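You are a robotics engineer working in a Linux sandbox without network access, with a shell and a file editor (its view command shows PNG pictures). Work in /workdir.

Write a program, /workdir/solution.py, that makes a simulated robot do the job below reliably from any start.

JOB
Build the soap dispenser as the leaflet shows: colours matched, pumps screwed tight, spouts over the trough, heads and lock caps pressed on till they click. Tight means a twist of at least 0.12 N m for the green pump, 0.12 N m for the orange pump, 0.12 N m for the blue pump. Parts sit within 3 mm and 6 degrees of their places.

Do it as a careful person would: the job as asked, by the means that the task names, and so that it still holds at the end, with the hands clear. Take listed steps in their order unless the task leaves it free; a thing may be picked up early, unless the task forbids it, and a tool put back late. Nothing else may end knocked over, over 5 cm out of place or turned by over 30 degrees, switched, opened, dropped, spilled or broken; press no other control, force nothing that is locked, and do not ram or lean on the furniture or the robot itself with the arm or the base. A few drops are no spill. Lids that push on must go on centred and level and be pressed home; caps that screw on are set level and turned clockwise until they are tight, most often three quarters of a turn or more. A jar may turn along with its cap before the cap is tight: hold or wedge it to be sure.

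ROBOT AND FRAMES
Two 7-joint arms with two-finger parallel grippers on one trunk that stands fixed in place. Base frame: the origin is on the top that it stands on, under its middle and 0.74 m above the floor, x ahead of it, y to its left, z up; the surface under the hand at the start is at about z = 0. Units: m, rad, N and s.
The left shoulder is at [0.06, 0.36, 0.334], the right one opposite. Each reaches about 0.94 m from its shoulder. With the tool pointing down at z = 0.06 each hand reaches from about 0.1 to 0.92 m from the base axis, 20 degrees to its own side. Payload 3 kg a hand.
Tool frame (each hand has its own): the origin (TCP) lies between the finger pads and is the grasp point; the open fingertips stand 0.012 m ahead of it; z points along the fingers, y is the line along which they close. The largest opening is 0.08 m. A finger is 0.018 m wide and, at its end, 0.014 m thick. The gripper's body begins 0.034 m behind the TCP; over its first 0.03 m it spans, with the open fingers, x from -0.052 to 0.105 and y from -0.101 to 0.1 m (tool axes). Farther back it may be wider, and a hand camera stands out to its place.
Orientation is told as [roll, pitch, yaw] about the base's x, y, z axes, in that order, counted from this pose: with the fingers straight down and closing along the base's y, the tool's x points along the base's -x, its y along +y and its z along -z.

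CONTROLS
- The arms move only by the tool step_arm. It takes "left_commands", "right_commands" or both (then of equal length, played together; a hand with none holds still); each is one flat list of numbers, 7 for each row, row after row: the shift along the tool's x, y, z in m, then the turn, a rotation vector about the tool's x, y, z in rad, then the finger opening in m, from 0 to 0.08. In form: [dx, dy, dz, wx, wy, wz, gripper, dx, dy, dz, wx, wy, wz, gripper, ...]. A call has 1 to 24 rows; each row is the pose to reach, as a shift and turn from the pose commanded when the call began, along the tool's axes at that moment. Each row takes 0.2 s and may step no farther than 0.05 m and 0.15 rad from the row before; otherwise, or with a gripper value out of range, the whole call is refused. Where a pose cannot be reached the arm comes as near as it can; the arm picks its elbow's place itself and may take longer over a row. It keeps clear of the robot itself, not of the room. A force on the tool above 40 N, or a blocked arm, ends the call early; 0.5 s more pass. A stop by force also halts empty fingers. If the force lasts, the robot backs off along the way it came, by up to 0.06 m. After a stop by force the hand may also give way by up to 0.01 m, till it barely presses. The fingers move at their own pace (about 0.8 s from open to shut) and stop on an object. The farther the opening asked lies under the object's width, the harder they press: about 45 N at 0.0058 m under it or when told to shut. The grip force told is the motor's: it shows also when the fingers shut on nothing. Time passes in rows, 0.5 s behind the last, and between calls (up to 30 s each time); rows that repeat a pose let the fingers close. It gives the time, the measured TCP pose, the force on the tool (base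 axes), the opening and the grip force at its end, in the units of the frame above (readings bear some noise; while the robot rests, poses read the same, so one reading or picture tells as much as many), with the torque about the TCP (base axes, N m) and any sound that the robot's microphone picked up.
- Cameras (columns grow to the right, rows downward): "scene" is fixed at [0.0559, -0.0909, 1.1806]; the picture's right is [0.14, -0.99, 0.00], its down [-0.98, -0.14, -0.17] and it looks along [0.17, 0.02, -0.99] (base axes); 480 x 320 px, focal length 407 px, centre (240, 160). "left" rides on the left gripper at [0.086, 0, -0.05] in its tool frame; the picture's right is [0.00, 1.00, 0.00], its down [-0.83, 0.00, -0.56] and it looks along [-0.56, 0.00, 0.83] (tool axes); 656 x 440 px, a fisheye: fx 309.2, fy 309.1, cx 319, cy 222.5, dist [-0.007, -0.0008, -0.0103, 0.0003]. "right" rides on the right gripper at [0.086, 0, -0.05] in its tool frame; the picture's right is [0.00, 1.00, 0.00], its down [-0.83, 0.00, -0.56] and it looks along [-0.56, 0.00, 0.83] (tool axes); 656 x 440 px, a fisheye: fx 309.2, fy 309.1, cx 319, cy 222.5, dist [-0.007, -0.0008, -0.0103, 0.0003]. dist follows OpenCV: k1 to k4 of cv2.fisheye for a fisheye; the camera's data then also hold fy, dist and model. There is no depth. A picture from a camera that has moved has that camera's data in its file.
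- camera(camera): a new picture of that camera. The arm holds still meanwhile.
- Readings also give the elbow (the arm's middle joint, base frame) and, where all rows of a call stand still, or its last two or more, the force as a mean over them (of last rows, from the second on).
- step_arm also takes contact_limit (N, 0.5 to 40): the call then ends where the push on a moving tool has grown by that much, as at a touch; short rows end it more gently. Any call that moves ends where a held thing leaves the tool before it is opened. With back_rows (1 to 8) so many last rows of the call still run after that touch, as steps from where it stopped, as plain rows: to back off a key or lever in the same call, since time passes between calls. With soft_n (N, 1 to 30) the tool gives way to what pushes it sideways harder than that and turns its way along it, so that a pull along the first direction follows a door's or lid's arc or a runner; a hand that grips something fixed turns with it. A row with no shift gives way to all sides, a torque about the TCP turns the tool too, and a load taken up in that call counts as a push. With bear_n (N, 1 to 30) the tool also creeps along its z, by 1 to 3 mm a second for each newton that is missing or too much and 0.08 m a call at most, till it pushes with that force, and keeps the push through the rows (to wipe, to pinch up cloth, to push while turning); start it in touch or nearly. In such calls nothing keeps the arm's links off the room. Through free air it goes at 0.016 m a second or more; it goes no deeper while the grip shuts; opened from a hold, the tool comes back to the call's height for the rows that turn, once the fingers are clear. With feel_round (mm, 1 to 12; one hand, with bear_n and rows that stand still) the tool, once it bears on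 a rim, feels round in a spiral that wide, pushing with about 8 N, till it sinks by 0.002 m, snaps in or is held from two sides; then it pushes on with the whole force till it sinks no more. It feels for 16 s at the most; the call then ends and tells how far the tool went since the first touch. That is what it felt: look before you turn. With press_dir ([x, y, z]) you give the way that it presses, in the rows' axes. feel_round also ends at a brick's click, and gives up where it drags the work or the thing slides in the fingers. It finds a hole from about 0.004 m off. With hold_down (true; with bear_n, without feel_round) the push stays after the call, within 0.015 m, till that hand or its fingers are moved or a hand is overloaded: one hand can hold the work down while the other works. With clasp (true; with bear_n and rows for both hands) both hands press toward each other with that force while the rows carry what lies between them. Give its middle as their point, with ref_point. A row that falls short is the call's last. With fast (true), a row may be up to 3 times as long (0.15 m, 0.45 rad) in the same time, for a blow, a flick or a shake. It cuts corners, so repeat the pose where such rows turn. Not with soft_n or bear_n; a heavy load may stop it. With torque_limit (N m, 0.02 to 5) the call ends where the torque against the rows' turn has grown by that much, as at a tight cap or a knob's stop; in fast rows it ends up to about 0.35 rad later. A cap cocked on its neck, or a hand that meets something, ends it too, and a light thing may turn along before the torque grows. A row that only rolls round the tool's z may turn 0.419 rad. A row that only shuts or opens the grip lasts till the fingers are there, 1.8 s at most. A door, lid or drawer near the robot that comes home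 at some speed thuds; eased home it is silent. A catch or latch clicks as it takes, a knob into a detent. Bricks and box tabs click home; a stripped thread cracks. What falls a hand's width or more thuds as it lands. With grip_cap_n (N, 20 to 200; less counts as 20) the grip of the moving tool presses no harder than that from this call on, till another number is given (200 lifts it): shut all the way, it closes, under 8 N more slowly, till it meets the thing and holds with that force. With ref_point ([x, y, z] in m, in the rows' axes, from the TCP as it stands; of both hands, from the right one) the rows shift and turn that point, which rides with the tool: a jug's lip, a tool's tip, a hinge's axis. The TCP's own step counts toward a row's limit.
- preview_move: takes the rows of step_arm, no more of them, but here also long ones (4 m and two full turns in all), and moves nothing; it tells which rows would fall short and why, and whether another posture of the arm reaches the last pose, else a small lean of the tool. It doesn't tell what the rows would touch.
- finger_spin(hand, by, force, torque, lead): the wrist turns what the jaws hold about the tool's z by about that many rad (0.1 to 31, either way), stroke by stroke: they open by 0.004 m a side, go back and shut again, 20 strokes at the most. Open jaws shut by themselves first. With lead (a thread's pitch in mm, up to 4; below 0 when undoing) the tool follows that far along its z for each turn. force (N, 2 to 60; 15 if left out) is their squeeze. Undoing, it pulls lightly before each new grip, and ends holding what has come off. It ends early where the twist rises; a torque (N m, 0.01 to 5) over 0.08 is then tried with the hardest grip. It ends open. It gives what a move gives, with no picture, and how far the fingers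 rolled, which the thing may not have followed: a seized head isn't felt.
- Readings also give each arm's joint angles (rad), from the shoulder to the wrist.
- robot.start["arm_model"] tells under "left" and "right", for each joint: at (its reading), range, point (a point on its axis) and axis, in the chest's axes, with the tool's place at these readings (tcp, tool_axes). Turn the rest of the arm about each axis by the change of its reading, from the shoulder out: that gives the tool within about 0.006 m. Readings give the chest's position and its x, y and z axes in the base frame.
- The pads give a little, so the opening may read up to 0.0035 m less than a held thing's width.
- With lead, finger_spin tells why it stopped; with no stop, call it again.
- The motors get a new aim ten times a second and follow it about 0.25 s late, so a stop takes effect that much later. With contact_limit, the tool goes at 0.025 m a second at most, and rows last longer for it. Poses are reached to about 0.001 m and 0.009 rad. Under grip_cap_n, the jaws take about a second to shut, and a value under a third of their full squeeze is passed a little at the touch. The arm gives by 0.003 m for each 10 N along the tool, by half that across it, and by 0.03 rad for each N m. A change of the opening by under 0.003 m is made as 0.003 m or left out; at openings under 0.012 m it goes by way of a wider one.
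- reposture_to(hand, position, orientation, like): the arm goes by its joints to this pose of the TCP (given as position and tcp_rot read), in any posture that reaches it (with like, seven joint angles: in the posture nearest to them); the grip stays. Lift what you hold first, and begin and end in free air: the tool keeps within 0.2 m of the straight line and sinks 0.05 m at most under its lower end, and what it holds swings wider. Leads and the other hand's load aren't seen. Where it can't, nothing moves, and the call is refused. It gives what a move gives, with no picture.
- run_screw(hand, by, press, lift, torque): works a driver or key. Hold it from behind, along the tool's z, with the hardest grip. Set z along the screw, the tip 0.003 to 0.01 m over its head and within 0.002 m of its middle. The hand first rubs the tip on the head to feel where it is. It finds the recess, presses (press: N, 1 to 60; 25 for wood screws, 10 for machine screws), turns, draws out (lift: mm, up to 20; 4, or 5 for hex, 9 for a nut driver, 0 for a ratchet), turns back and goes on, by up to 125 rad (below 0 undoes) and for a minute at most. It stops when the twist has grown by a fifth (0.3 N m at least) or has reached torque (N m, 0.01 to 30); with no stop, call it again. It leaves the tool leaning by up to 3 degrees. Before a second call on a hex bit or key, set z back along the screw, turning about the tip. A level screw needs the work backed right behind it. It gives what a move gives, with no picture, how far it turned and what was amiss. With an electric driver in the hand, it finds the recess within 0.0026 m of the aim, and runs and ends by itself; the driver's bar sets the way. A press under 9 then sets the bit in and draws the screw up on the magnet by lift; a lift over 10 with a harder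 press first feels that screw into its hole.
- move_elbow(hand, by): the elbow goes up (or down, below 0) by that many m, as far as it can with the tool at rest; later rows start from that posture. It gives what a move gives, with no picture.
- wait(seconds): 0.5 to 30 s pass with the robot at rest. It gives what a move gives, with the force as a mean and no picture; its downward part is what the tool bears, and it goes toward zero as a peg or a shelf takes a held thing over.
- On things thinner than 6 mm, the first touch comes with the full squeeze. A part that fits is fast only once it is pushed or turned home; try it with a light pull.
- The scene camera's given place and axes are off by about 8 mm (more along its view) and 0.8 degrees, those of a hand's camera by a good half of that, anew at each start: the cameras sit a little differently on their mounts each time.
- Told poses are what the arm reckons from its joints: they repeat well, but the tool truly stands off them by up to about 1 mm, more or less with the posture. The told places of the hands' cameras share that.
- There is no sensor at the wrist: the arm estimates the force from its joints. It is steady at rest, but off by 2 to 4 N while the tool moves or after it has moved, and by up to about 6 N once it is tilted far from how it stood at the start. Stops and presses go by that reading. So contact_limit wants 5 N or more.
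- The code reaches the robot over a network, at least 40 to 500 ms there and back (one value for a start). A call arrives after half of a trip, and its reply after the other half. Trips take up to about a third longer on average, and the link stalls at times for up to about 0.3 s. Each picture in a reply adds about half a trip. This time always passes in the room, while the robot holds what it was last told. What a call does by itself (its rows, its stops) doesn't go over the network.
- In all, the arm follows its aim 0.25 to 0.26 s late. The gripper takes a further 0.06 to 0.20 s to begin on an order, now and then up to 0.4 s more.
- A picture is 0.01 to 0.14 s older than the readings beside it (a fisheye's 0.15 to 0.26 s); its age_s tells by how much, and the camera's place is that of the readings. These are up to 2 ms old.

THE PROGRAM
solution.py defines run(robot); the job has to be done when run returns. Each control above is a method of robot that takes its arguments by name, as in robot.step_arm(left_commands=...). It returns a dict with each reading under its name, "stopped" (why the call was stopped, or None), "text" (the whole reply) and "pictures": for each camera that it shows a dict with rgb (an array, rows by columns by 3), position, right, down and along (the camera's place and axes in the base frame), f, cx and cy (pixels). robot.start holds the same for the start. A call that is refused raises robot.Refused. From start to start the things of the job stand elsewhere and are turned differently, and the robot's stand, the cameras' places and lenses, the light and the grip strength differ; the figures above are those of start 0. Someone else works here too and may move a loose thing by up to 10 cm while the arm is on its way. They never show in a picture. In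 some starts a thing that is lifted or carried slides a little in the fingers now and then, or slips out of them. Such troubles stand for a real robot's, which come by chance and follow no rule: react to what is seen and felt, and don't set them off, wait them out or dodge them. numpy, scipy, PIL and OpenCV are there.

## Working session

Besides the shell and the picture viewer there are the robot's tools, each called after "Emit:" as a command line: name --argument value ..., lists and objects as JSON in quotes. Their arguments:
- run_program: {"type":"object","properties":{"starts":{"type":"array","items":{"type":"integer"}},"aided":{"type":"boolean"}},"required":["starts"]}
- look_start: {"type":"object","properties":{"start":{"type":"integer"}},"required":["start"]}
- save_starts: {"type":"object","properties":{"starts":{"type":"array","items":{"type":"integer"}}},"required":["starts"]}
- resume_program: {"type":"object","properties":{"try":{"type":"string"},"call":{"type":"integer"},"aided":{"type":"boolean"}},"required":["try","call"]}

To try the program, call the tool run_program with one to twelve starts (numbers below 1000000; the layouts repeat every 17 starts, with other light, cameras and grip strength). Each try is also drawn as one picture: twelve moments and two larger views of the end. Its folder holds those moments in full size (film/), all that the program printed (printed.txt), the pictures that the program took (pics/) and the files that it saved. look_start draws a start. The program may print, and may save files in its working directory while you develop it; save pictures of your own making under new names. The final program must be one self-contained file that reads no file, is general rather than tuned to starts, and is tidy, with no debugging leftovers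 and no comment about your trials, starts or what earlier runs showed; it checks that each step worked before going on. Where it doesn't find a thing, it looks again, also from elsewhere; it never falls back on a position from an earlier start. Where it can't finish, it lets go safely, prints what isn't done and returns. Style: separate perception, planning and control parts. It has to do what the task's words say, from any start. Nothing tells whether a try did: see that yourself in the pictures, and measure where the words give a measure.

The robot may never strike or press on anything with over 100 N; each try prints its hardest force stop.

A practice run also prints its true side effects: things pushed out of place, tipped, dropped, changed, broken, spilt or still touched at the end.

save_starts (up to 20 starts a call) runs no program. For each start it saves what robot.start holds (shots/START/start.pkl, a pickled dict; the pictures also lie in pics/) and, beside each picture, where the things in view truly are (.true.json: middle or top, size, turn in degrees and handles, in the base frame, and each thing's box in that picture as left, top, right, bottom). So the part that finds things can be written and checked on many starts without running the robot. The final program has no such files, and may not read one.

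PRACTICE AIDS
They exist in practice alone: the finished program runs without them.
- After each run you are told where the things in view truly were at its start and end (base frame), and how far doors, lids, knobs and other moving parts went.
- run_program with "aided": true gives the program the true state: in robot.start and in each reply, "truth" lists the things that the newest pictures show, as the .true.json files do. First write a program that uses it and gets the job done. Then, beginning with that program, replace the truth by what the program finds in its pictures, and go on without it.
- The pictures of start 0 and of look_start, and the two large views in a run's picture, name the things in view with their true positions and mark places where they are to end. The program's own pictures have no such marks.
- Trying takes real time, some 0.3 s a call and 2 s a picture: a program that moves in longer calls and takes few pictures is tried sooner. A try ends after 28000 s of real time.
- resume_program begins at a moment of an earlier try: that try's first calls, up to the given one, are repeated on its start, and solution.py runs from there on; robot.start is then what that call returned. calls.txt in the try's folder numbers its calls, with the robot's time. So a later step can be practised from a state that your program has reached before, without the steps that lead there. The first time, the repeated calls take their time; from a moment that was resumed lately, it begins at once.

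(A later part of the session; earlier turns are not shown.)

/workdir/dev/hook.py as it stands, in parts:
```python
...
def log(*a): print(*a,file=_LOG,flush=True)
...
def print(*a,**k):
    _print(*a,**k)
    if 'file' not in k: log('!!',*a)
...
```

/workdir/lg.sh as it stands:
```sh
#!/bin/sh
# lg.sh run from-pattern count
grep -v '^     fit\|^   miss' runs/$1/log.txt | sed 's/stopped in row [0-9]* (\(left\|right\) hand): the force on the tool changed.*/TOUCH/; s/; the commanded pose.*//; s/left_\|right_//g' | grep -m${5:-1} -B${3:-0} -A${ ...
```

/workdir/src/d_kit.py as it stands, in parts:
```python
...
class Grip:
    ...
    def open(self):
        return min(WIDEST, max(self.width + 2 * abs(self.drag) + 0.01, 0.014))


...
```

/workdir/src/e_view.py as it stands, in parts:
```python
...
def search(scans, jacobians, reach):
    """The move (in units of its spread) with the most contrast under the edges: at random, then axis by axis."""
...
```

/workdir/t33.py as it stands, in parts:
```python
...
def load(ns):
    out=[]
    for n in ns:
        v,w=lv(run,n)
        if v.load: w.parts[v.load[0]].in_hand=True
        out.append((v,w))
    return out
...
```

```bash
cd /workdir; cat dev/exp_slide.py; cat sl.py; ls runs | tail -30; python3 sl.py 029 | cut -c1-220 | head -70
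```

```text
def _build(s):
    w=s.world
    s.scout.calibrate(s.scout.learn_room()); s.scout.survey()
    for part,G in ((w.parts[4],grips(62,46,[0])),(w.parts[0],grips(9,4,[0])),(w.parts[3],grips(2,32,[0])),(w.parts[14],HEAD.grips[:18]),(w.parts[1],grips(22.8,4,[0]))):
        try:
            ways=easiest_takes(w,part,w.besides(part),3,G)
            if not ways: log('no way',part); continue
            way=ways[0]; way.leave=way.take
            if not s.take(way): continue
            hand=s.crew.loaded; out=[]
            def note():
                hand.look(); t=truth_of(part)
                if t and np.linalg.norm(t[0])<0.05: out.append(f"{CLK[0]:.0f}:"+','.join(f'{x:.1f}' for x in apply(inverse(hand.pose),t[1]['centre'])[[0,2]]*1000)+f"/{t[1]['tilt']}")
            try:
                note(); start=hand.posture.copy()
                for k in range(2):
                    for q in (PEER,PARK,PARK+(0.3,0.3,0,0,0,0.3,1.2),PARK+(-0.3,0.5,0,-0.2,0,0.7,-0.8),start):
                        hand.travel(q); note()
            finally: log('SLIDE',part,' '.join(out))
            s.put(Transfer(part,way.hand,way.grip,None,spot_visit(Space(w,way.hand,w.things),w,part,way.grip,hand.held,np.inf)))
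        except Trouble as t:
            print(part,t); h=s.crew.loaded
            if h: h.let_go(); part.pose=None
Builder.build=_build
import re,sys,glob
for f in sorted(glob.glob(f'runs/{sys.argv[1]}_start*/log.txt')):
    out=[];cur=''
    for l in open(f):
        m=re.match(r'== t=([\d.]+) .* take (.*?) (left|right) grip#(-?\d+)',l)
        if m: cur=m[2].replace('name ','').replace('lock ','').replace('pump head','head').split()[-1]+'#'+m[4]; first=True
        if 'took True' in l: out.append(cur)
        m=re.search(r'hand v(\d+) before T\[(.*?)\] yaw(\S+) tilt(\d+)/(\d+)',l)
        if m:
            t=[float(x) for x in m[2].split(',')]
            if max(map(abs,t))>2.6 or abs(int(m[4])-int(m[5]))>2: out[-1]+=f'(v{m[1]} {t} tilt{m[4]}/{m[5]})'
        if 'left the tool' in l and l.startswith('     t='): out[-1]+=' DROP@'+l.split()[0][2:]+l.split()[1]
    print(f.split('start')[1][:-8],' '.join(out))
027_start35
027_start36
027_start37
027_start38
027_start39
027_start40
027_start41
027_start42
027_start43
027_start44
027_start45
028_start46
029_start34
029_start35
029_start36
029_start37
029_start38
029_start39
029_start40
029_start41
029_start42
029_start43
029_start44
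029_start45
030_start38
030_start39
030_start44
031_start38
031_start39
031_start44
34 bar#0 plate#3(v41 [0.2, 0.3, -2.8] tilt0/0) plate#0 plate#3 DROP@378.0z=184.9 head#115(v134 [-9.1, -1.7, 0.8] tilt4/0)(v135 [-9.5, -2.3, 0.7] tilt4/0)
35 bar#0 plate#2(v41 [0.0, -0.3, -0.3] tilt3/0) plate#27(v45 [-0.0, 0.5, 0.6] tilt3/0) DROP@385.5z=258.5 head#0
36 bar#0 plate#0 plate#0(v45 [-0.8, -0.4, 3.4] tilt1/0) plate#29 trough#9 bottle#4 bottle#0 bottle#0 bar#0 cap#0(v73 [-25.1, -252.8, -155.6] tilt0/0)(v74 [-25.6, -252.4, -114.3] tilt0/0) cap#2 pump#2 pump#0
37 
38 plate#1(v39 [1.3, -0.3, -2.9] tilt0/0) DROP@283.4z=120.5 plate#0(v55 [-1.2, -0.6, 0.8] tilt3/0) plate#0(v58 [2.2, 0.4, -4.0] tilt0/0) plate#2(v62 [2.7, 0.1, -3.0] tilt0/0)(v63 [-1.2, -0.2, -0.0] tilt3/0) trough#9 bott
39 plate#0 plate#1(v46 [0.4, -1.4, 0.9] tilt4/0) plate#29 trough#12(v53 [0.1, 0.1, -4.6] tilt0/0)(v54 [-0.2, 1.2, -4.2] tilt1/0) DROP@486.2z=251.4 trough#0(v102 [1.5, -0.2, -4.9] tilt0/0)(v120 [0.8, -0.5, -3.0] tilt0/0) 
40 bar#54 plate#2(v39 [1.6, -0.4, -2.7] tilt1/0) plate#0 plate#0 DROP@433.0z=230.2
41 bar#0 DROP@211.0z=362.5 trough#-1 plate#0 plate#1 plate#3 trough#0 bottle#0 bottle#0 bottle#29 bottle#0 head#9 head#38
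42 plate#0(v36 [3.4, -0.0, -3.8] tilt2/0) plate#0 plate#3 trough#28 bottle#0 bottle#0 bottle#1 bar#0 cap#22(v85 [42.8, 369.2, -134.5] tilt0/0)(v86 [30.9, 368.9, -8.2] tilt0/0) cap#0(v108 [18.5, 213.4, -153.7] tilt0/0)(v1
43 bar#2 DROP@219.1z=163.8 plate#29 plate#3 plate#0(v76 [-1.2, -0.3, 1.9] tilt5/0) trough#20 bottle#0 bottle#3 bottle#0 bar#0 cap#3 cap#3(v105 [-129.2, 196.3, -55.3] tilt0/0)(v106 [-113.5, 195.2, -15.5] tilt0/0) pump#0 p
44 bar#0 DROP@211.9z=305.4 plate#0 plate#0 plate#2(v57 [2.8, 0.1, -5.1] tilt1/0)(v58 [-0.0, 0.7, -0.2] tilt3/0) trough#37 bottle#0 bottle#0 bottle#0 bar#0 DROP@617.0z=291.7 bar#0(v121 [1.1, 0.1, -0.1] tilt7/0) DROP@904.3
45 
```

```bash
cd /workdir; cat lib.py; cat t21.py
```

```text
import glob,pickle,time,sys,warnings
import numpy as np
for _f in sorted(glob.glob('/workdir/src/*.py')): exec(compile(open(_f).read(),_f,'exec'))
DEBUG=False
np.set_printoptions(precision=4,suppress=True,linewidth=170)
BASEBALLS=np.array([(0.06,y,z,0.08) for y in(-.36,.36) for z in(0.05,0.14,0.22,0.3)])
def told(p):
    T=np.eye(4); T[:3,:3]=Rotation.from_matrix(np.c_[p['right'],p['down'],p['along']]).as_matrix(); T[:3,3]=p['position']; return T
def oldview(run,n,mount=None,opening=0.08):
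    d=pickle.load(open(f'{run}/{n}.pkl','rb')); p=d['pic']; tool=np.eye(4); tool[:3,3],tool[:3,:3]=d['pose']
    M=np.eye(4); M[:3,:3]=np.c_[(0,1,0),(-0.8267,0,-0.5627),(-0.5627,0,0.8267)]; M[:3,:3]=Rotation.from_matrix(M[:3,:3]).as_matrix(); M[:3,3]=(0.086,0,-0.05)
    v=View(p,told(p)@inverse(M),opening,Camera(M,None) if mount is None else mount,BASEBALLS); v.rgb=p['rgb']
    if v.camera.table_tint is None: v.camera.table_tint=mode_tint(v)
    v.x=0; v.name=n; v.truth=d.get('truth'); return v
def show(T): return f'{(T[:3,3]*1000).round(2)} yaw {np.degrees(yaw_of(T)):.2f} tilt {np.degrees(tilt_of(T)):.2f}'
def overlay(items,size=(480,360),cols=4,name='pics/a.png',pad=12,whole=False):
    """items: (view,[(kind,pose)...],scenery,label)"""
    ims=[]
    for v,things,scen,label in items:
        uvs=[v.project(EdgeScan(k,P,v,scen,2).points) for k,P in things]; uv=np.vstack(uvs+[np.zeros((0,2))])
        if not len(uv) or whole: lo,hi=np.array([0,0.]),np.array([656,440.])
        else: lo,hi=uv.min(0)-pad,uv.max(0)+pad
        sc=min(size[0]/(hi-lo)[0],size[1]/(hi-lo)[1]); c=(lo+hi)/2
        M=np.array([[-sc,0,size[0]/2+sc*c[0]],[0,-sc,size[1]/2+sc*c[1]]])
        im=cv2.warpAffine(v.rgb,M,size,flags=cv2.INTER_CUBIC); im=(255*(im/255.)**0.7).astype(np.uint8)
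        for u,col in zip(uvs,itertools.cycle([(255,0,60),(255,255,0),(0,255,255)])):
            for q in u@M[:,:2].T+M[:,2]: cv2.circle(im,(int(q[0]*16),int(q[1]*16)),12,col,-1,cv2.LINE_AA,4)
        cv2.putText(im,label,(3,14),0,0.5,(255,255,0)); ims.append(im)
    cols=min(cols,len(ims))
    while len(ims)%cols: ims.append(ims[0]*0)
    cv2.imwrite(name,np.vstack([np.hstack(ims[i:i+cols]) for i in range(0,len(ims),cols)])[...,::-1])

def mode_tint(v):
    t=v.raw_tint[20:-20:3,100:-100:3].reshape(-1,2); c=np.median(t,0)
    for r in(0.1,0.06,0.04,0.03,0.03): c=t[np.linalg.norm(t-c,axis=1)<r].mean(0)
    return c

def views_of(f,told=False):
    cams={}; V=[]
    for d in pickle.load(open(f,'rb')):
        cam=cams.setdefault(d['hand'],Camera(d['told'] if told else d['mount'],d['tint']))
        v=View(d['pic'],d['tool'],0.08,cam,d['balls']); v.rgb=d['pic']['rgb']; v.side=d['hand']; V.append(v)
    return V

def survey_views(run):
    cams={}; out={}
    for f in ('mid','cal_left','cal_right','high'):
        out[f]=[]
        for d in pickle.load(open(f'{run}/{f}.pkl','rb')):
            cam=cams.setdefault(d['hand'],Camera(d['mount'],d['tint']))
            if f.startswith('cal'): cam.mount=d['mount']
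            v=View(d['pic'],d['tool'],0.08,cam,d['balls']); v.rgb=d['pic']['rgb']; v.side=d['hand']; out[f].append(v)
    return out
def srun(i): return sorted(glob.glob(f'runs/02[0-2]_start{i}/mid.pkl'))[-1][:-8]
def set_world(w,d):
    w.table=d['table']; w.room=walls(*w.table[1]); w.postures={h:PARK for h in HANDS}
    for t,(P,on) in zip(w.fixtures+w.parts,d['things']): t.pose=P; t.on=None if on is None else w.fixtures[on]
    return w
def mkviews(L):
    cams={}; V=[]
    for d in L:
        v=View(d['pic'],d['tool'],d.get('opening',0.08),cams.setdefault(d['hand'],Camera(d['mount'],d['tint'])),d['balls']); v.rgb=d['pic']['rgb']; v.side=d['hand']; V.append(v)
    return V
def wdict(w): return dict(table=w.table,things=[(t.pose,None if t.on is None else w.fixtures.index(t.on)) for t in w.fixtures+w.parts])
Ls=pickle.load(open('/workdir/layouts.pkl','rb'))
def err(i,t):
    o=[]
    if t.pose is None: return (999,0)
    for k,c,P in Ls[i%17]:
        if k==t.kind.name and c==t.colour:
            D=inverse(P)@t.pose; o.append((np.linalg.norm(D[:3,3])*1000,0 if t.kind.turns==ROUND else np.degrees(wrap(yaw_of(D),2*math.pi/t.kind.turns))))
    return min(o) if o else (-1,0)
def errs(i,w): return ' '.join(f'{t}!{e[0]:.0f}/{e[1]:.0f}' for t in w.fixtures+w.parts for e in[err(i,t)] if e[0]>2.5 or abs(e[1])>2.5)
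def found(i): return set_world(World(),pickle.load(open(f'/workdir/found{i}.pkl','rb')))
BGR={'green':(60,160,60),'orange':(0,130,255),'blue':(220,100,30),'wood':(120,170,200),'grey':(110,110,110)}
def topmap(w,label='',extra=(),sc=480,x=(-0.1,0.85),y=(-0.7,0.85)):
    im=np.full((int((x[1]-x[0])*sc),int((y[1]-y[0])*sc),3),255,np.uint8)
    def px(P): return np.c_[(y[1]-P[:,1])*sc,(x[1]-P[:,0])*sc]
    def draw(B,col,fill=True):
        for c in B.corners():
            h=cv2.convexHull((px(c)*16).astype(np.int32))
            cv2.fillConvexPoly(im,h,col,cv2.LINE_AA,4) if fill else cv2.polylines(im,[h],True,col,1,cv2.LINE_AA,4)
    draw(w.room,(220,220,220)); draw(ROBOT_FITTINGS,(200,200,200))
    for s in(-1,1): cv2.circle(im,tuple(px(np.array([[0.06,0.36*s]]))[0].astype(int)),int(0.07*sc),(150,150,150),1)
    for t in w.things: draw(t.hull,BGR[t.tint] if t.kind not in(BAR,TROUGH,CAP) else (200,0,200),t.kind is not LEAFLET and t.kind is not STAND)
    for B,col in extra: draw(B,col,False)
    cv2.putText(im,label,(3,16),0,0.6,(0,0,0)); return im
def sheet(ims,cols=2,name='pics/a.png'):
    ims=list(ims)
    while len(ims)%cols: ims.append(ims[0]*0)
    cv2.imwrite(name,np.vstack([np.hstack(ims[i:i+cols]) for i in range(0,len(ims),cols)]))
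def orthoview(v,c,half,z,px=500):
    g=np.linspace(half,-half,px); P=np.stack([c[0]+g[:,None]+0*g,c[1]+g[None,:]+0*g[:,None],z+0*g[:,None]+0*g],-1)
    im=cv2.remap(v.rgb,v.project(P).astype(np.float32),None,cv2.INTER_CUBIC); im=(255*(im/255.)**0.8).astype(np.uint8)[...,::-1].copy()
    for a in np.arange(-1,1,0.05):
        for ax in (0,1):
            k=int(round((c[ax]+half-a)/(2*half)*(px-1)))
            if 0<=k<px:
                s=im[k] if ax==0 else im[:,k]; s[::6]=(0,255,255)
                cv2.putText(im,f'{a*1000:.0f}',(0,k) if ax==0 else (k,10),0,0.35,(0,255,255))
    return im
def wire(v,B,im,col=(0,255,255),sc=1):
    for c in B.corners():
        for i in range(8):
            for b in (1,2,4):
                if not i&b:
                    P=np.linspace(c[i],c[i|b],40); ok=apply(inverse(v.pose),P)[:,2]>0.01; u=v.project(P)[ok]*sc
                    if len(u)>1: cv2.polylines(im,[(u*16).astype(np.int32)],False,col,1,cv2.LINE_AA,4)
    return im
def bright(v,sc=1): return cv2.resize((255*(v.rgb/255.)**0.7).astype(np.uint8)[...,::-1],None,fx=sc,fy=sc,interpolation=cv2.INTER_CUBIC)

def lv(run,n):
    """a logged view and the world at that time"""
    d=pickle.load(open(f'{run}/v{n}.pkl','rb')); w=set_world(World(),d['world'])
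    for k in d['world'].get('in_hand',[]): w.parts[k].in_hand=True
    load=d['load'] and w.parts[d['load'][0]].kind.shape.hull.at(d['load'][1])
    v=View(d['pic'],d['tool'],d['opening'],Camera(d['mount'],d['tint']),d['balls'],load); v.rgb=d['pic']['rgb']; v.side=d['hand']; v.load=d['load']; v.n=n
    return v,w
def crop(v,point,half=60,size=400,label='',draw=()):
    c=v.project(np.array([point]))[0]; sc=size/(2*half)
    M=np.array([[-sc,0,size/2+sc*c[0]],[0,-sc,size/2+sc*c[1]]])
    im=cv2.warpAffine(v.rgb,M,(size,size),flags=cv2.INTER_CUBIC); im=(255*(im/255.)**0.7).astype(np.uint8)[...,::-1].copy()
    for pts,col in draw:
        for q in v.project(pts)@M[:,:2].T+M[:,2]: cv2.circle(im,(int(q[0]*16),int(q[1]*16)),12,col,-1,cv2.LINE_AA,4)
    cv2.putText(im,label,(3,14),0,0.5,(0,255,255)); return im
from lib import *
for i in map(int,sys.argv[1:]):
    w=found(i); out=[]; t=time.time()
    if i in (6,13):
        for c,P in zip(w.of_kind(CAP),[P for k,c,P in Ls[i] if k=='lock cap']): c.pose=P
    for p in w.parts:
        for k in range(4):
            T=next_transfer(w,p)
            nm=lambda p:p.kind.name.split()[-1][:4]
            if not T: out.append(nm(p)+':NONE'); break
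            out.append((nm(p) if T.seats else 'RELAY-'+nm(T.part))+f":{T.hand[0]}{T.grip.cost:.1f}+{T.take.cost:.1f}+{T.leave.cost:.1f}"*bool(T.cost>2.5 or not T.seats))
            T.part.pose=T.leave.place; T.part.on=None
            if T.seats: break
        p.pose=w.goal(p); p.on=w.stand
    print(i,' '.join(out),round(time.time()-t),flush=True)
```

```bash
cd /workdir; for s in 34 35 38 39 40 41 43 44; do echo "-- $s"; python3 - <<EOF
import re,pickle,glob
import numpy as np
L=open('runs/029_start$s/log.txt').read().split('\n')
cur=None;lastv=0
for i,l in enumerate(L):
    m=re.match(r'== t=([\d.]+) .* take (.*?) (left|right) grip#(-?\d+)',l)
    if m: cur=m[2]; t0=m[1]
    m=re.search(r' v(\d+) ',l)
    if m: lastv=int(m[1])
    if 'left the tool' in l and l.startswith('     t='):
        print(cur,'take at',t0,l[:60])
        for n in range(lastv+1,lastv+60):
            try: d=pickle.load(open(f'runs/029_start$s/v{n}.pkl','rb'))
            except: break
            T=[t for t in d.get('truth') or [] if t['name'].split()[-1]==cur.split()[-1] and (t['name'].split()[0]==cur.split()[0] or cur.split()[0] not in('green','blue','orange'))]
            if T and T[0]['centre'][2]<0.1: print('    v',n,T[0]['centre'],T[0]['yaw'],T[0]['tilt']); break
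EOF
done; cat runs/031_start*/log.txt | grep -a 'SLIDE\|left the tool' | cut -c1-330
```

```text
-- 34
blue name plate take at 349.7      t=378.0 z=184.9 F=[0.2 0.9 1.6] Tz=-0.08 w=0.0 thud sto
    v 48 [0.289, 0.069, 0.002] 130.0 90
-- 35
green name plate take at 297.7      t=385.5 z=258.5 F=[0.4 0.1 2.1] Tz=0.15 w=0.0 thud stop
    v 52 [0.492, 0.742, 0.002] -83.0 90
-- 38
green name plate take at 247.1      t=283.4 z=120.5 F=[0.7 0.3 0.5] Tz=-0.04 w=0.0  stopped
    v 40 [0.332, -0.315, 0.016] -94.0 0
-- 39
trough take at 422.3      t=486.2 z=251.4 F=[-0.2  0.7 -0.9] Tz=-0.09 w=0.0 thud 
    v 55 [0.37, -0.061, 0.009] 117.0 0
-- 40
blue name plate take at 325.1      t=433.0 z=230.2 F=[ 0.6  0.7 -1.2] Tz=-0.03 w=0.0  stop
    v 60 [0.484, 0.874, 0.002] -177.0 90
-- 41
lock bar take at 155.6      t=211.0 z=362.5 F=[-1.6  0.  -1.7] Tz=-0.08 w=0.0027 th
-- 43
lock bar take at 162.4      t=219.1 z=163.8 F=[ 0.3  0.2 -0.3] Tz=-0.22 w=0.0 thud 
    v 35 [0.45, 0.475, 0.003] -62.0 0
-- 44
lock bar take at 156.8      t=211.9 z=305.4 F=[1.7 1.6 1.5] Tz=-0.18 w=0.0012 thud 
    v 35 [0.553, 0.164, 0.003] -110.0 0
lock bar take at 566.3      t=617.0 z=291.7 F=[1.8 2.8 4. ] Tz=-0.14 w=0.0 thud sto
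    v 80 [0.474, 0.074, 0.003] -66.0 0
lock bar take at 722.4      t=904.3 z=208.5 F=[-1.  -1.9 -1.8] Tz=-0.09 w=0.0 thud 
    v 136 [0.396, -0.121, 0.009] -92.0 14
SLIDE green bottle 300:-0.2,23.4/0 306:-0.6,23.4/31 309:-0.4,23.6/0 314:-0.6,23.1/0 319:-0.5,23.6/0 325:-0.3,23.5/0 331:-0.6,23.6/31 335:-0.6,23.6/0 339:0.2,23.3/0 345:-0.5,22.8/0 354:-1.0,23.1/0
SLIDE green name plate 412:-1.5,5.9/0 419:-1.9,6.2/31 422:-1.5,6.7/0 426:-1.9,6.1/0 432:-2.0,6.1/0 439:-2.2,6.9/0 445:-1.6,6.5/32 449:-1.8,6.5/0 454:-1.9,6.0/0 460:-2.5,6.5/0 464:-1.8,6.9/0
SLIDE trough 514:0.4,5.8/0 520:-0.3,5.5/31 523:0.3,5.4/0 528:-0.4,5.8/0 533:-0.3,5.9/0 540:-0.0,6.9/0 547:-1.0,12.3/31 550:-0.5,12.7/0 555:-1.4,12.4/0 560:-1.1,11.7/0 566:-1.0,11.8/0
SLIDE orange pump head 606:20.2,3.1/0 617:20.3,3.4/32 621:19.7,3.9/0 626:20.3,3.4/0 632:20.1,3.9/0 646:19.8,3.8/0 657:19.6,4.0/32 660:20.0,3.5/0 664:20.6,3.1/0 670:19.9,3.8/0 680:19.6,3.3/0
SLIDE orange name plate 713:-1.2,20.6/1 720:-0.9,20.7/31 723:-1.1,20.5/0 727:-1.8,20.8/0 733:-1.1,20.8/0 741:-1.2,20.7/0 748:-0.9,20.8/32 751:-1.7,20.6/0 755:-1.5,20.2/0 761:-0.9,20.9/0 768:-1.3,20.2/0
SLIDE green bottle 266:-0.9,22.2/0 272:0.1,22.2/31 275:-0.3,22.3/1 280:-0.1,21.9/1 285:-0.9,22.1/0 291:-0.6,22.4/0 297:-0.9,22.5/31 300:0.1,22.2/0 304:-0.5,21.8/0 309:-0.5,22.4/0 315:-1.0,22.4/0
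SLIDE green name plate 363:-2.1,6.1/0 369:-1.9,6.0/32 371:-1.9,5.8/0 376:-1.6,6.3/1 381:-2.3,5.4/0 386:-2.4,5.8/0 392:-1.8,6.2/32 395:-1.9,6.0/0 399:-1.1,6.0/1 404:-2.1,5.6/0 411:-3.0,5.8/0
SLIDE trough 460:-1.1,6.0/0 466:-0.1,5.6/32 469:-0.1,5.3/0 473:-0.1,7.2/0 479:-1.3,6.7/0 486:-0.2,7.5/0 494:-0.3,7.6/31 496:-0.6,6.9/0 501:-0.1,6.8/0 506:-1.2,6.5/0 512:-1.3,10.9/0
SLIDE orange pump head 562:7.9,22.0/0 570:8.2,21.5/16 573:8.2,21.7/47 577:8.0,21.1/47 582:7.0,21.6/48 590:8.6,23.3/1 598:7.5,22.3/17 601:6.9,22.4/48 605:7.7,21.8/48 610:7.2,22.5/48 618:8.5,23.1/1
SLIDE orange name plate 668:-2.1,22.1/0 674:-1.4,21.3/32 677:-1.3,21.3/0 681:-1.5,21.6/0 686:-1.9,21.6/0 692:-1.9,21.1/0 698:-0.9,21.9/32 700:-1.9,21.2/0 705:-1.3,21.3/0 711:-1.7,21.7/0 718:-2.1,24.0/0
SLIDE green bottle 202:0.4,22.3/0 207:-0.1,23.4/32 209:0.0,22.6/0 213:0.1,23.2/0 217:0.7,22.5/0 223:0.6,23.3/0 228:0.2,23.0/31 230:0.4,22.6/0 234:-0.1,22.5/0 239:-0.2,22.4/1 246:-0.2,22.8/0
     t=306.3 z=377.0 F=[-1.2 -0.8  0.9] Tz=0.06 w=0.0 thud stopped (right hand): the held thing left the tool; the commanded pose is now the measured one 
SLIDE green name plate 290:-0.2,5.4/0 295:-0.8,5.5/32 297:-0.8,6.2/0 300:-1.2,6.0/0 305:-0.6,5.9/0
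!! green name plate the right arm was stopped on its way: stopped (right hand): the held thing left the tool; the commanded pose is now the measured one
SLIDE trough 326:-0.1,5.5/0 332:0.1,5.4/31 334:0.4,5.4/0 339:-0.4,4.8/0 343:-0.1,4.9/0 348:-0.3,5.0/0 354:0.0,5.5/31 356:0.2,4.7/0 360:-0.2,8.7/0 364:0.4,8.7/0 370:-0.0,8.1/0
SLIDE orange name plate 428:-1.2,18.1/0 434:-1.8,19.2/32 436:-1.8,19.0/0 440:-2.0,18.7/0 445:-1.4,18.7/0 450:-1.6,19.1/0 456:-1.5,18.3/31 459:-1.5,18.5/0 463:-2.3,19.2/0 468:-1.7,19.0/0 474:-1.6,19.3/0
```

```bash
cd /workdir; W=190 ./lg.sh 029_start38 'take green pump head' 0 45; echo; W=190 ./lg.sh 029_start43 'take green pump head' 0 60
```

```text
== t=1691.0 cpu=167 take green pump head left grip#54 1.2+0.3+0.1 
   ** v144 blue pump [ 0.31  -0.054  0.092] -> [ 0.309 -0.053  0.086] yaw -67.0->-65.0 tilt 0
       green pump head True T[-0.9, -0.9, -0.1] yaw-1.0 tilt0/0
       green pump head True T[-0.7, -1.1, -0.3] yaw-0.8 tilt0/0
   took True w=0.0215
   hand v146 before T[0.8, -0.3, -0.5] yaw-1.9 tilt0/0 after T[0.4, -0.2, -0.7] yaw-1.8 tilt0/0 d=[0.5 -0.1 0.2|-0.1 -0.1 -0.1]
       stand True T[0.4, -0.5, -0.4] yaw-0.5 tilt0/0
   hand v147 before T[-0.9, -0.5, -0.3] yaw-1.3 tilt0/0 after T[-1.0, -0.5, -0.4] yaw-1.2 tilt0/0 d=[0.1 0.0 0.0|-0.0 0.0 -0.2]
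       stand True T[-0.4, -0.6, -0.2] yaw-0.7 tilt0/0
       green pump True T[0.1, -0.7, -0.4] yaw0.0 tilt0/0
     t=1731.0 z=150.0 F=[-1.4 -0.5 -1.9] Tz=-0.03 w=0.0215  TOUCH
   touch [-0.2 0.1 4.7|0.1 -0.1 -0.1]
     t=1736.5 z=143.6 F=[-4.   6.  30.1] Tz=-0.11 w=0.0215 snap  
   seated [-2.1 -0.7 -1.7|-0.3 0.5 0.0] fast=True
== t=1742.1 cpu=169 take orange pump head right grip#10 0.3+0.3+0.2 
       orange pump head True T[-0.4, -0.0, -0.0] yaw-0.1 tilt0/0
       orange pump head True T[-0.2, -0.1, 0.1] yaw0.4 tilt0/0
   took True w=0.0221
   hand v150 before T[1.9, -0.4, -0.6] yaw6.1 tilt0/0 after T[1.7, -0.4, -0.5] yaw6.1 tilt0/0 d=[0.2 -0.0 0.0|0.2 0.0 0.0]
       stand True T[-0.6, -0.2, 0.3] yaw-0.1 tilt0/0
   hand v151 before T[2.0, -0.0, -0.6] yaw5.9 tilt0/0 after T[1.9, 0.0, -0.7] yaw5.9 tilt0/0 d=[0.1 -0.1 0.0|-0.2 -0.0 0.0]
       stand True T[-1.0, -0.3, -0.1] yaw-0.0 tilt0/0
       orange pump True T[-0.4, 0.4, -0.3] yaw0.0 tilt0/0
     t=1786.1 z=148.8 F=[ 0.3 -2.1 -2. ] Tz=-0.04 w=0.0221  TOUCH
   touch [0.2 -0.2 4.9|-0.1 -0.0 0.1]
     t=1791.6 z=141.0 F=[-5.5 -5.3 28.1] Tz=0.02 w=0.0218 snap  
   seated [1.4 -2.0 -2.9|-0.4 -0.0 -0.0] fast=True
== t=1797.0 cpu=170 take blue pump head right grip#9 0.0+0.3+0.2 
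       blue pump head True T[-0.3, -0.9, 1.1] yaw-0.4 tilt0/0
       blue pump head True T[-0.2, -1.0, 0.4] yaw-0.4 tilt0/0
   took True w=0.0231
   hand v154 before T[-0.4, -0.3, 0.8] yaw-1.2 tilt0/0 after T[-0.3, 0.3, 0.4] yaw-0.7 tilt0/0 d=[0.0 -0.5 0.4|-0.2 -0.0 -0.5]
       stand True T[-0.7, -0.1, 0.6] yaw-0.1 tilt0/0
   hand v155 before T[-0.3, 0.3, -0.2] yaw-0.2 tilt0/0 after T[-0.4, 0.3, -0.3] yaw-0.1 tilt0/0 d=[0.1 -0.0 0.0|-0.2 -0.0 -0.1]
       stand True T[-0.7, 0.2, 0.6] yaw-0.2 tilt0/0
       blue pump True T[-0.7, -0.2, 0.2] yaw0.0 tilt0/0
     t=1834.5 z=150.9 F=[-0.1 -0.1  2.1] Tz=-0.20 w=0.0231  TOUCH
   touch [0.5 -0.1 9.4|-0.2 0.1 -0.0]
     t=1837.2 z=145.9 F=[-0.9 -0.6  1.4] Tz=0.02 w=0.0231  stopped in row 5 (right hand): it sank and bears again, or is held from two sides
     feel: clock: 1837.2 position: [0.3808, 0.3598, 0.6556] tcp_rot: [-0.002, 0.004, 0.0] contact_force: [-1.8, -1.4, 0.0] mean force: [-1.76, -1.34, 0.04] torque: [0.27, -0.2, -0.09] grippe
     t=1840.9 z=140.3 F=[-1.2 -3.4 16.1] Tz=0.00 w=0.0231 snap  
   seated [1.1 -0.3 -1.2|-0.4 -0.0 -0.0] fast=True
!! the dispenser is built

== t=1457.7 cpu=132 take green pump head left grip#0 0.0+0.2+0.7 
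   ** v123 blue pump [0.349 0.159 0.092] -> [0.349 0.158 0.086] yaw -104.0->-106.0 tilt 0
       green pump head True T[0.9, 1.5, -0.1] yaw0.4 tilt0/0
       green pump head True T[0.9, 1.4, 0.4] yaw0.5 tilt0/0
   took True w=0.0222
   hand v125 before T[0.2, 1.2, 0.8] yaw0.7 tilt0/0 after T[-0.6, 1.2, 0.7] yaw-0.1 tilt0/0 d=[0.6 0.0 0.1|0.1 0.0 0.8]
       stand True T[0.8, 0.4, 0.9] yaw0.1 tilt0/0
   hand v126 before T[-0.6, 1.3, -0.2] yaw-0.1 tilt0/0 after T[-0.9, 1.5, -0.1] yaw-0.5 tilt0/1 d=[0.2 -0.1 -0.0|0.5 0.0 0.4]
       stand True T[0.7, 0.2, 0.6] yaw0.1 tilt0/0
       green pump True T[0.3, 0.2, 0.4] yaw0.0 tilt0/0
     t=1498.8 z=151.1 F=[1.8 0.7 0.8] Tz=-0.09 w=0.0222  TOUCH
   touch [0.3 0.5 9.2|-0.1 -0.1 -0.0]
     t=1501.6 z=145.7 F=[1.4 1.  1.8] Tz=-0.16 w=0.0222  stopped in row 5 (left hand): it sank and bears again, or is held from two sides
     feel: clock: 1501.6 position: [0.3569, 0.2907, 0.1457] tcp_rot: [-0.003, 0.012, -0.075] contact_force: [1.4, 1.0, 1.8] mean force: [-0.05, 0.82, 6.5] torque: [-0.06, 0.4, -0.16] gripper
     t=1505.0 z=140.7 F=[-4.8  3.6 22.2] Tz=-0.16 w=0.0222 snap  
   seated [0.3 1.5 -1.2|0.1 -0.1 -0.0] fast=True
== t=1509.7 cpu=133 take orange pump head right grip#64 1.5+0.4+0.1 
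       orange pump head True T[0.0, 1.6, -0.3] yaw-2.7 tilt0/0
       orange pump head True T[-0.5, -0.6, -0.3] yaw-1.0 tilt0/0
   took True w=0.0216
   hand v129 before T[-0.5, -0.3, -0.4] yaw-1.2 tilt0/0 after T[-0.2, -0.3, -0.5] yaw-0.8 tilt0/0 d=[-0.1 0.0 0.1|-0.0 0.0 -0.4]
       stand True T[0.0, -0.2, -0.4] yaw-0.1 tilt0/0
   hand v130 before T[-0.8, -0.7, -0.6] yaw-1.3 tilt0/0 after T[-0.6, -0.7, -0.6] yaw-0.9 tilt0/0 d=[-0.0 -0.0 -0.0|-0.0 0.0 -0.4]
       stand True T[-0.0, -0.4, -0.3] yaw-0.1 tilt0/0
       orange pump True T[0.0, -0.0, -0.5] yaw0.0 tilt0/0
     t=1549.3 z=155.9 F=[0.4 0.4 0.6] Tz=-0.06 w=0.0216  TOUCH
   touch [-0.5 0.3 8.5|-0.1 0.0 0.3]
     t=1559.2 z=151.5 F=[1.3 2.3 1.4] Tz=-0.03 w=0.0216  stopped in row 5 (right hand): it sank and bears again, or is held from two sides
     feel: clock: 1559.2 position: [0.3814, 0.3602, 0.6554] tcp_rot: [-0.004, 0.002, 0.001] contact_force: [-0.1, 1.7, 1.4] mean force: [-0.02, 1.76, 1.4] torque: [-0.16, 0.18, -0.22] grippe
     t=1564.3 z=145.7 F=[-1.1 -2.9 28.9] Tz=0.08 w=0.0217 snap  
   seated [-0.8 0.5 -1.7|0.4 1.5 0.4] fast=True
== t=1569.4 cpu=135 take blue pump head right grip#9 0.0+0.4+0.1 
       blue pump head True T[-0.2, -0.7, 0.6] yaw-0.8 tilt0/0
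       blue pump head True T[-0.3, -0.4, -0.0] yaw-0.6 tilt0/0
   took True w=0.0225
   hand v133 before T[0.1, -0.1, 0.0] yaw-1.0 tilt1/0 after T[-0.2, 0.9, -5.1] yaw-1.2 tilt1/14 d=[0.2 -2.8 0.4|-14.4 0.0 0.2]
       stand True T[0.5, 0.1, 0.2] yaw-0.1 tilt0/0
   hand v134 before T[-0.9, 0.4, -4.3] yaw-1.0 tilt14/0 after T[-0.6, 0.4, -4.4] yaw-0.5 tilt14/0 d=[-0.1 -0.0 0.0|-0.1 -0.0 -0.5]
       stand True T[0.3, 0.7, 0.3] yaw-0.0 tilt0/0
   hand v135 before T[-0.5, -0.0, -5.3] yaw0.1 tilt15/0 after T[-0.5, 0.0, -5.4] yaw0.2 tilt15/0 d=[0.0 -0.1 0.0|-0.1 -0.0 -0.1]
       stand True T[0.5, 0.6, 0.1] yaw-0.0 tilt0/0
       blue pump True T[-0.0, 0.2, -0.2] yaw0.0 tilt0/0
     t=1612.6 z=152.6 F=[ 0.8 -0.1  1. ] Tz=0.07 w=0.0225  TOUCH
   touch [-0.4 0.4 10.5|-0.0 0.2 -0.3]
     t=1617.8 z=147.3 F=[0.2 0.4 2.8] Tz=0.09 w=0.0223  stopped in row 5 (right hand): it sank and bears again, or is held from two sides
     feel: clock: 1617.8 position: [0.3813, 0.3602, 0.6554] tcp_rot: [-0.004, 0.002, 0.001] contact_force: [0.3, 2.6, 0.7] mean force: [0.23, 2.56, 0.68] torque: [-0.31, 0.28, -0.25] gripper
   seated [-1.5 -1.1 4.3|0.3 1.0 -0.2] fast=False
== t=1629.8 tap blue pump head
       stand True T[-0.0, 0.0, 0.5] yaw-0.3 tilt0/0
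     t=1639.4 z=165.2 F=[ 0.8 -0.3  1.2] Tz=-0.11 w=0.0  TOUCH
!! blue pump head: it does not click home
   ** v137 blue pump head [0.328 0.16  0.138] -> [0.329 0.16  0.14 ] yaw -93.0->-93.0 tilt 0
locate 6 12 doubt [] moved []
== t=1697.2 tap blue pump head
       stand True T[0.1, 0.7, 0.8] yaw0.0 tilt0/0
     t=1711.4 z=162.1 F=[0.8 2.  1.6] Tz=0.01 w=0.0  TOUCH
     t=1715.1 z=158.3 F=[-1.6 -5.  17.4] Tz=-0.02 w=0.0 snap  
!! blue pump head: it does not click home
   ** v150 blue pump head [0.329 0.16  0.14 ] -> [0.329 0.16  0.136] yaw -93.0->-93.0 tilt 0
locate 7 12 doubt [] moved []
== t=1770.7 tap blue pump head
```

```bash
cd /workdir; grep -ah 'feel:' runs/029_start*/log.txt | cut -c1-330 | head -12; grep -ah 'test Tz' runs/029_start*/log.txt | head -30
```

```text
     feel: clock: 345.2 left_position: [0.3808, 0.3601, 0.6556] left_tcp_rot: [0.002, -0.001, 0.0] left_contact_force: [1.2, -0.2, -0.8] left_mean force: [0.91, -0.06, -0.69] left_torque: [0.11, 0.05, -0.16] left_gripper_width: 0.0802 left_gripper_force: 0.0 left_joint angles: [-0.005, -0.55, 0.003, 1.751, 0.0, 1.943, -0.002] le
     feel: clock: 305.6 left_position: [0.3815, 0.3598, 0.6554] left_tcp_rot: [0.001, 0.0, -0.002] left_contact_force: [-2.9, 0.7, 0.8] left_mean force: [-2.85, 0.6, 0.72] left_torque: [-0.21, -0.28, 0.02] left_gripper_width: 0.08 left_gripper_force: 0.1 left_joint angles: [0.003, -0.55, -0.002, 1.751, -0.002, 1.941, 0.002] left
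     feel: clock: 349.6 left_position: [0.3815, 0.3599, 0.6554] left_tcp_rot: [0.001, 0.0, -0.002] left_contact_force: [-1.6, 0.8, -0.6] left_mean force: [-1.61, 0.66, -0.52] left_torque: [-0.07, -0.27, 0.05] left_gripper_width: 0.08 left_gripper_force: 0.1 left_joint angles: [0.003, -0.55, -0.002, 1.751, -0.002, 1.941, 0.002] l
     feel: clock: 462.8 left_position: [0.3818, 0.3597, 0.6554] left_tcp_rot: [0.004, -0.002, 0.0] left_contact_force: [-2.1, 0.5, 0.7] left_mean force: [-2.11, 0.45, 0.69] left_torque: [-0.12, -0.28, 0.03] left_gripper_width: 0.08 left_gripper_force: 0.1 left_joint angles: [0.0, -0.55, 0.003, 1.751, -0.002, 1.939, 0.002] left_e
     feel: clock: 605.2 left_position: [0.3382, -0.1466, 0.084] left_tcp_rot: [0.0, -0.002, -1.679] left_contact_force: [-2.9, 1.1, 0.9] left_mean force: [-2.6, 0.99, 7.03] left_torque: [-0.2, -0.28, -0.13] left_gripper_width: 0.046 left_gripper_force: 31.8 left_joint angles: [1.033, 0.482, 0.033, 2.114, -0.028, 0.545, -0.592] l
     feel: clock: 668.7 left_position: [0.3821, 0.3594, 0.6557] left_tcp_rot: [0.0, 0.004, 0.0] left_contact_force: [-2.0, -0.1, 0.9] left_mean force: [-2.11, -0.05, 1.24] left_torque: [-0.14, -0.36, 0.02] left_gripper_width: 0.08 left_gripper_force: 0.1 left_joint angles: [0.002, -0.545, 0.0, 1.745, 0.0, 1.944, 0.002] left_elbo
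     feel: clock: 719.4 left_position: [0.3562, 0.0328, 0.1148] left_tcp_rot: [-0.001, 0.002, -1.93] left_contact_force: [-1.4, 0.9, 1.3] left_mean force: [-0.77, -0.97, 8.29] left_torque: [-0.31, -0.05, 0.04] left_gripper_width: 0.0181 left_gripper_force: 32.1 left_joint angles: [0.942, 0.122, -0.103, 2.595, 0.03, 0.428, -1.115
     feel: clock: 833.7 left_position: [0.3805, 0.3598, 0.6555] left_tcp_rot: [0.0, 0.002, 0.0] left_contact_force: [-2.1, 0.9, 0.8] left_mean force: [-2.05, 0.96, 0.77] left_torque: [-0.09, -0.24, 0.01] left_gripper_width: 0.08 left_gripper_force: 0.1 left_joint angles: [0.002, -0.55, 0.0, 1.751, 0.0, 1.944, 0.002] left_elbow: 
     feel: clock: 403.7 left_position: [0.3381, -0.1836, 0.0472] left_tcp_rot: [0.024, -0.04, -1.625] left_contact_force: [-0.5, 0.1, 2.5] left_mean force: [-1.1, -0.9, 7.69] left_torque: [0.29, -0.13, -0.12] left_gripper_width: 0.003 left_gripper_force: 43.8 left_joint angles: [1.042, 0.623, 0.054, 2.0, -0.068, 0.471, -0.482] l
     feel: clock: 502.6 left_position: [0.381, 0.3599, 0.656] left_tcp_rot: [0.0, 0.0, -0.004] left_contact_force: [-0.8, -0.6, 0.6] left_mean force: [-0.89, -0.56, 0.71] left_torque: [0.1, -0.04, -0.04] left_gripper_width: 0.0795 left_gripper_force: 0.1 left_joint angles: [0.003, -0.55, -0.002, 1.747, -0.002, 1.943, -0.002] lef
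     feel: clock: 924.2 left_position: [0.3056, -0.1199, 0.1201] left_tcp_rot: [-0.002, 0.25, -1.602] left_contact_force: [-1.4, 0.1, 0.7] left_mean force: [-1.87, -2.49, 7.95] left_torque: [-0.08, -0.01, -0.08] left_gripper_width: 0.0452 left_gripper_force: 44.1 left_joint angles: [1.002, 0.401, 0.127, 2.08, -0.206, 0.899, -0.3
     feel: clock: 1073.0 left_position: [0.3019, -0.2305, 0.1179] left_tcp_rot: [0.004, 0.171, -2.149] left_contact_force: [-1.3, -2.3, 3.7] left_mean force: [-1.95, -2.26, 8.58] left_torque: [0.38, -0.02, -0.08] left_gripper_width: 0.0178 left_gripper_force: 44.4 left_joint angles: [1.199, 0.593, 0.014, 1.778, -0.192, 0.878, -0
     test Tz -0.02 -> 0.17 lag 0.004 z=118.8
     test Tz -0.23 -> 0.22 lag 0.014 z=119.7
     test Tz 0.04 -> 0.17 lag 0.004 z=119.6
     test Tz -0.11 -> 0.08 lag 0.004 z=120.6
     test Tz -0.06 -> 0.15 lag 0.008 z=120.0
     test Tz -0.15 -> 0.20 lag 0.015 z=119.7
     test Tz 0.06 -> 0.02 lag 0.007 z=119.6
     test Tz -0.08 -> 0.07 lag 0.011 z=119.5
     test Tz 0.13 -> 0.11 lag 0.007 z=120.4
     test Tz -0.10 -> 0.16 lag 0.011 z=120.5
     test Tz -0.11 -> 0.18 lag 0.011 z=120.1
     test Tz -0.07 -> 0.25 lag 0.007 z=119.8
     test Tz -0.07 -> 0.02 lag 0.005 z=118.6
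     test Tz 0.00 -> -0.01 lag 0.003 z=119.5
     test Tz 0.18 -> -0.07 lag 0.001 z=119.0
     test Tz -0.09 -> -0.02 lag 0.002 z=119.4
     test Tz 0.08 -> -0.08 lag 0.004 z=119.0
     test Tz -0.07 -> 0.02 lag 0.007 z=118.8
     test Tz 0.03 -> -0.04 lag 0.004 z=119.0
     test Tz 0.01 -> 0.06 lag 0.001 z=118.2
     test Tz -0.01 -> -0.05 lag 0.004 z=118.8
     test Tz -0.06 -> 0.09 lag 0.005 z=119.4
     test Tz 0.02 -> 0.03 lag 0.001 z=118.9
     test Tz -0.01 -> 0.01 lag 0.004 z=118.3
     test Tz 0.10 -> 0.03 lag 0.004 z=118.9
     test Tz -0.02 -> -0.04 lag 0.004 z=118.9
     test Tz 0.05 -> -0.02 lag 0.003 z=118.5
     test Tz 0.00 -> 0.05 lag 0.004 z=119.2
     test Tz 0.05 -> -0.05 lag 0.001 z=119.4
     test Tz -0.05 -> -0.01 lag 0.000 z=119.4
```

```bash
cd /workdir; grep -a 'screw\|stroke\|test Tz' runs/029_start43/log.txt | cut -c1-100 | awk '{printf "%s\n",$0}' | sed 's/^ *//; s/stroke //; s/ w=.*//' | paste -sd'|' | cut -c1-3500; echo; grep -a 'screw\|stroke\|test Tz' runs/029_start38/log.txt | sed 's/^ *//; s/stroke //; s/ w=.*//; s/Fz [-0-9.]* //' | paste -sd'|' | cut -c1-4500; ls runs/029_start43; sed -n 1,3p runs/029_start43/calls.txt
```

```text
== t=1011.2 screw green pump|True Tz -0.04 -> 0.00 Fz 0.6 z=119.1|True Tz 0.08 -> -0.07 Fz 1.0 z=119.3|True Tz 0.11 -> 0.01 Fz 0.0 z=119.3|True Tz 0.02 -> -0.01 Fz -0.7 z=119.8|True Tz 0.05 -> 0.07 Fz 0.5 z=119.4|False Tz -0.03 -> 0.02 Fz -0.8 z=119.9|test Tz 0.02 -> -0.17 lag 0.004 z=119.8|False Tz -0.22 -> 0.09 Fz -0.3 z=120.2|test Tz 0.09 -> 0.03 lag 0.001 z=120.2|True Tz 0.11 -> 0.20 Fz 0.3 z=119.8|False Tz -0.10 -> 0.00 Fz 1.1 z=120.4|test Tz 0.00 -> 0.00 lag 0.004 z=120.3|False Tz 0.00 -> -0.12 Fz 0.8 z=120.0|test Tz -0.12 -> 0.12 lag 0.004 z=119.9|False Tz 0.03 -> -0.10 Fz 0.4 z=120.2|test Tz -0.10 ->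 0.26 lag 0.008 z=120.2|False Tz -0.04 -> -0.06 Fz 1.3 z=120.1|test Tz -0.06 -> 0.28 lag 0.005 z=120.1|screwed t=1134.1|== t=1172.3 screw orange pump|True Tz 0.06 -> -0.03 Fz 1.3 z=119.2|True Tz 0.29 -> -0.01 Fz 0.4 z=119.1|True Tz -0.03 -> 0.08 Fz 0.0 z=119.2|True Tz 0.12 -> 0.02 Fz 0.9 z=119.2|False Tz 0.04 -> 0.04 Fz -0.5 z=120.1|test Tz 0.04 -> 0.00 lag 0.002 z=120.0|True Tz 0.14 -> -0.07 Fz -0.1 z=119.4|False Tz 0.02 -> 0.13 Fz 0.5 z=120.1|test Tz 0.13 -> 0.09 lag 0.008 z=120.0|True Tz 0.14 -> 0.27 Fz 0.8 z=119.2|False Tz 0.13 -> -0.09 Fz -0.4 z=120.4|test Tz -0.09 -> 0.03 lag 0.007 z=120.4|False Tz -0.02 -> -0.05 Fz 0.9 z=120.4|test Tz -0.05 -> 0.23 lag 0.013 z=120.4|False Tz 0.06 -> -0.02 Fz -0.3 z=120.5|test Tz -0.02 -> 0.22 lag 0.011 z=120.4|False Tz -0.13 -> -0.12 Fz 0.7 z=120.4|test Tz -0.12 -> 0.51 lag 0.014 z=120.4|screwed t=1296.6|== t=1339.1 screw blue pump|True Tz -0.04 -> -0.07 Fz 0.5 z=119.2|True Tz 0.08 -> 0.10 Fz -0.1 z=119.3|True Tz -0.01 -> 0.08 Fz -0.1 z=119.3|True Tz -0.03 -> 0.08 Fz 0.5 z=119.3|True Tz -0.08 -> 0.10 Fz 0.0 z=119.2|False Tz -0.22 -> -0.07 Fz 1.0 z=120.2|test Tz -0.07 -> -0.05 lag 0.002 z=120.2|False Tz 0.02 -> -0.06 Fz 0.1 z=119.5|test Tz -0.06 -> -0.14 lag 0.002 z=119.5|False Tz -0.01 -> 0.14 Fz -0.8 z=119.6|test Tz 0.14 -> -0.09 lag 0.008 z=119.7|False Tz 0.02 -> 0.02 Fz 1.4 z=120.1|test Tz 0.02 -> 0.19 lag 0.013 z=120.1|False Tz 0.04 -> -0.10 Fz 0.0 z=120.8|test Tz -0.10 -> 0.27 lag 0.016 z=120.8|False Tz 0.01 -> -0.02 Fz 0.1 z=120.3|test Tz -0.02 -> 0.40 lag 0.015 z=120.3|screwed t=1457.7

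== t=1187.1 screw green pump|True Tz -0.05 -> -0.09 z=119.1|True Tz -0.06 -> -0.01 z=118.6|True Tz -0.12 -> -0.16 z=118.7|False Tz -0.13 -> -0.02 z=119.2|test Tz -0.02 -> -0.07 lag 0.003 z=119.1|False Tz -0.17 -> -0.07 z=119.4|test Tz -0.07 -> -0.02 lag 0.001 z=119.3|True Tz -0.08 -> 0.01 z=119.1|True Tz -0.07 -> -0.11 z=119.2|False Tz -0.12 -> -0.06 z=118.7|test Tz -0.06 -> 0.13 lag 0.008 z=118.7|False Tz -0.13 -> -0.11 z=119.3|test Tz -0.11 -> -0.03 lag 0.013 z=119.3|False Tz -0.04 -> -0.15 z=119.5|test Tz -0.15 -> 0.03 lag 0.011 z=119.5|False Tz -0.10 -> -0.03 z=120.2|test Tz -0.03 -> 0.26 lag 0.012 z=120.1|screwed t=1320.0|== t=1376.2 screw orange pump|False Tz -0.14 -> -0.12 z=120.5|test Tz -0.12 -> -0.16 lag 0.004 z=120.5|False Tz -0.17 -> -0.10 z=120.0|test Tz -0.10 -> -0.18 lag 0.003 z=119.9|True Tz -0.03 -> -0.12 z=118.9|True Tz -0.03 -> 0.01 z=119.1|True Tz -0.07 -> -0.11 z=119.0|True Tz -0.07 -> -0.20 z=119.4|False Tz -0.17 -> -0.02 z=119.5|test Tz -0.02 -> -0.10 lag 0.005 z=119.5|True Tz -0.07 -> -0.12 z=119.4|False Tz -0.25 -> -0.16 z=120.1|test Tz -0.16 -> -0.04 lag 0.005 z=120.0|False Tz 0.05 -> -0.18 z=120.5|test Tz -0.18 -> 0.04 lag 0.008 z=120.5|False Tz -0.15 -> -0.13 z=120.6|test Tz -0.13 -> 0.04 lag 0.012 z=120.6|False Tz -0.11 -> -0.18 z=120.6|test Tz -0.18 -> 0.16 lag 0.004 z=120.6|screwed t=1520.3|== t=1571.5 screw blue pump|True Tz -0.08 -> -0.10 z=119.2|False Tz -0.26 -> -0.04 z=120.0|test Tz -0.04 -> -0.08 lag 0.003 z=120.0|False Tz -0.24 -> -0.12 z=119.5|test Tz -0.12 -> -0.04 lag 0.004 z=119.5|True Tz -0.15 -> -0.08 z=119.2|True Tz -0.01 -> 0.07 z=119.6|True Tz -0.16 -> -0.06 z=119.2|True Tz -0.10 -> -0.14 z=119.2|True Tz -0.15 -> -0.09 z=119.4|False Tz -0.24 -> -0.11 z=119.4|test Tz -0.11 -> 0.03 lag 0.006 z=119.4|screwed t=1691.0
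calls.txt
film
film.png
locate1.pkl
locate2.pkl
locate3.pkl
locate4.pkl
locate5.pkl
locate6.pkl
locate7.pkl
log.txt
pics
printed.txt
solution.py
v100.pkl
v101.pkl
v102.pkl
v103.pkl
v104.pkl
v105.pkl
v106.pkl
v107.pkl
v108.pkl
v109.pkl
v110.pkl
v111.pkl
v112.pkl
v113.pkl
v114.pkl
v115.pkl
v116.pkl
v117.pkl
v118.pkl
v119.pkl
v120.pkl
v121.pkl
v122.pkl
v123.pkl
v124.pkl
v125.pkl
v126.pkl
v127.pkl
v128.pkl
v129.pkl
v130.pkl
v131.pkl
v132.pkl
v133.pkl
v134.pkl
v135.pkl
v136.pkl
v137.pkl
v138.pkl
v139.pkl
v140.pkl
v141.pkl
v142.pkl
v143.pkl
v144.pkl
v145.pkl
v146.pkl
v147.pkl
v148.pkl
v149.pkl
v150.pkl
v151.pkl
v152.pkl
v153.pkl
v154.pkl
v155.pkl
v156.pkl
v157.pkl
v158.pkl
v159.pkl
v160.pkl
v161.pkl
v162.pkl
v25.pkl
v26.pkl
v27.pkl
v28.pkl
v29.pkl
v30.pkl
v31.pkl
v32.pkl
v33.pkl
v34.pkl
v35.pkl
v36.pkl
v37.pkl
v38.pkl
v39.pkl
v40.pkl
v41.pkl
v42.pkl
v43.pkl
v44.pkl
v45.pkl
v46.pkl
v47.pkl
v48.pkl
v49.pkl
v50.pkl
v51.pkl
v52.pkl
v53.pkl
v54.pkl
v55.pkl
v56.pkl
v57.pkl
v58.pkl
v59.pkl
v60.pkl
v61.pkl
v62.pkl
v63.pkl
v64.pkl
v65.pkl
v66.pkl
v67.pkl
v68.pkl
v69.pkl
v70.pkl
v71.pkl
v72.pkl
v73.pkl
v74.pkl
v75.pkl
v76.pkl
v77.pkl
v78.pkl
v79.pkl
v80.pkl
v81.pkl
v82.pkl
v83.pkl
v84.pkl
v85.pkl
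v86.pkl
v87.pkl
v88.pkl
v89.pkl
v90.pkl
v91.pkl
v92.pkl
v93.pkl
v94.pkl
v95.pkl
v96.pkl
v97.pkl
v98.pkl
v99.pkl
1 1.6 s step_arm
2 3.1 s step_arm
3 4.9 s reposture_to
```

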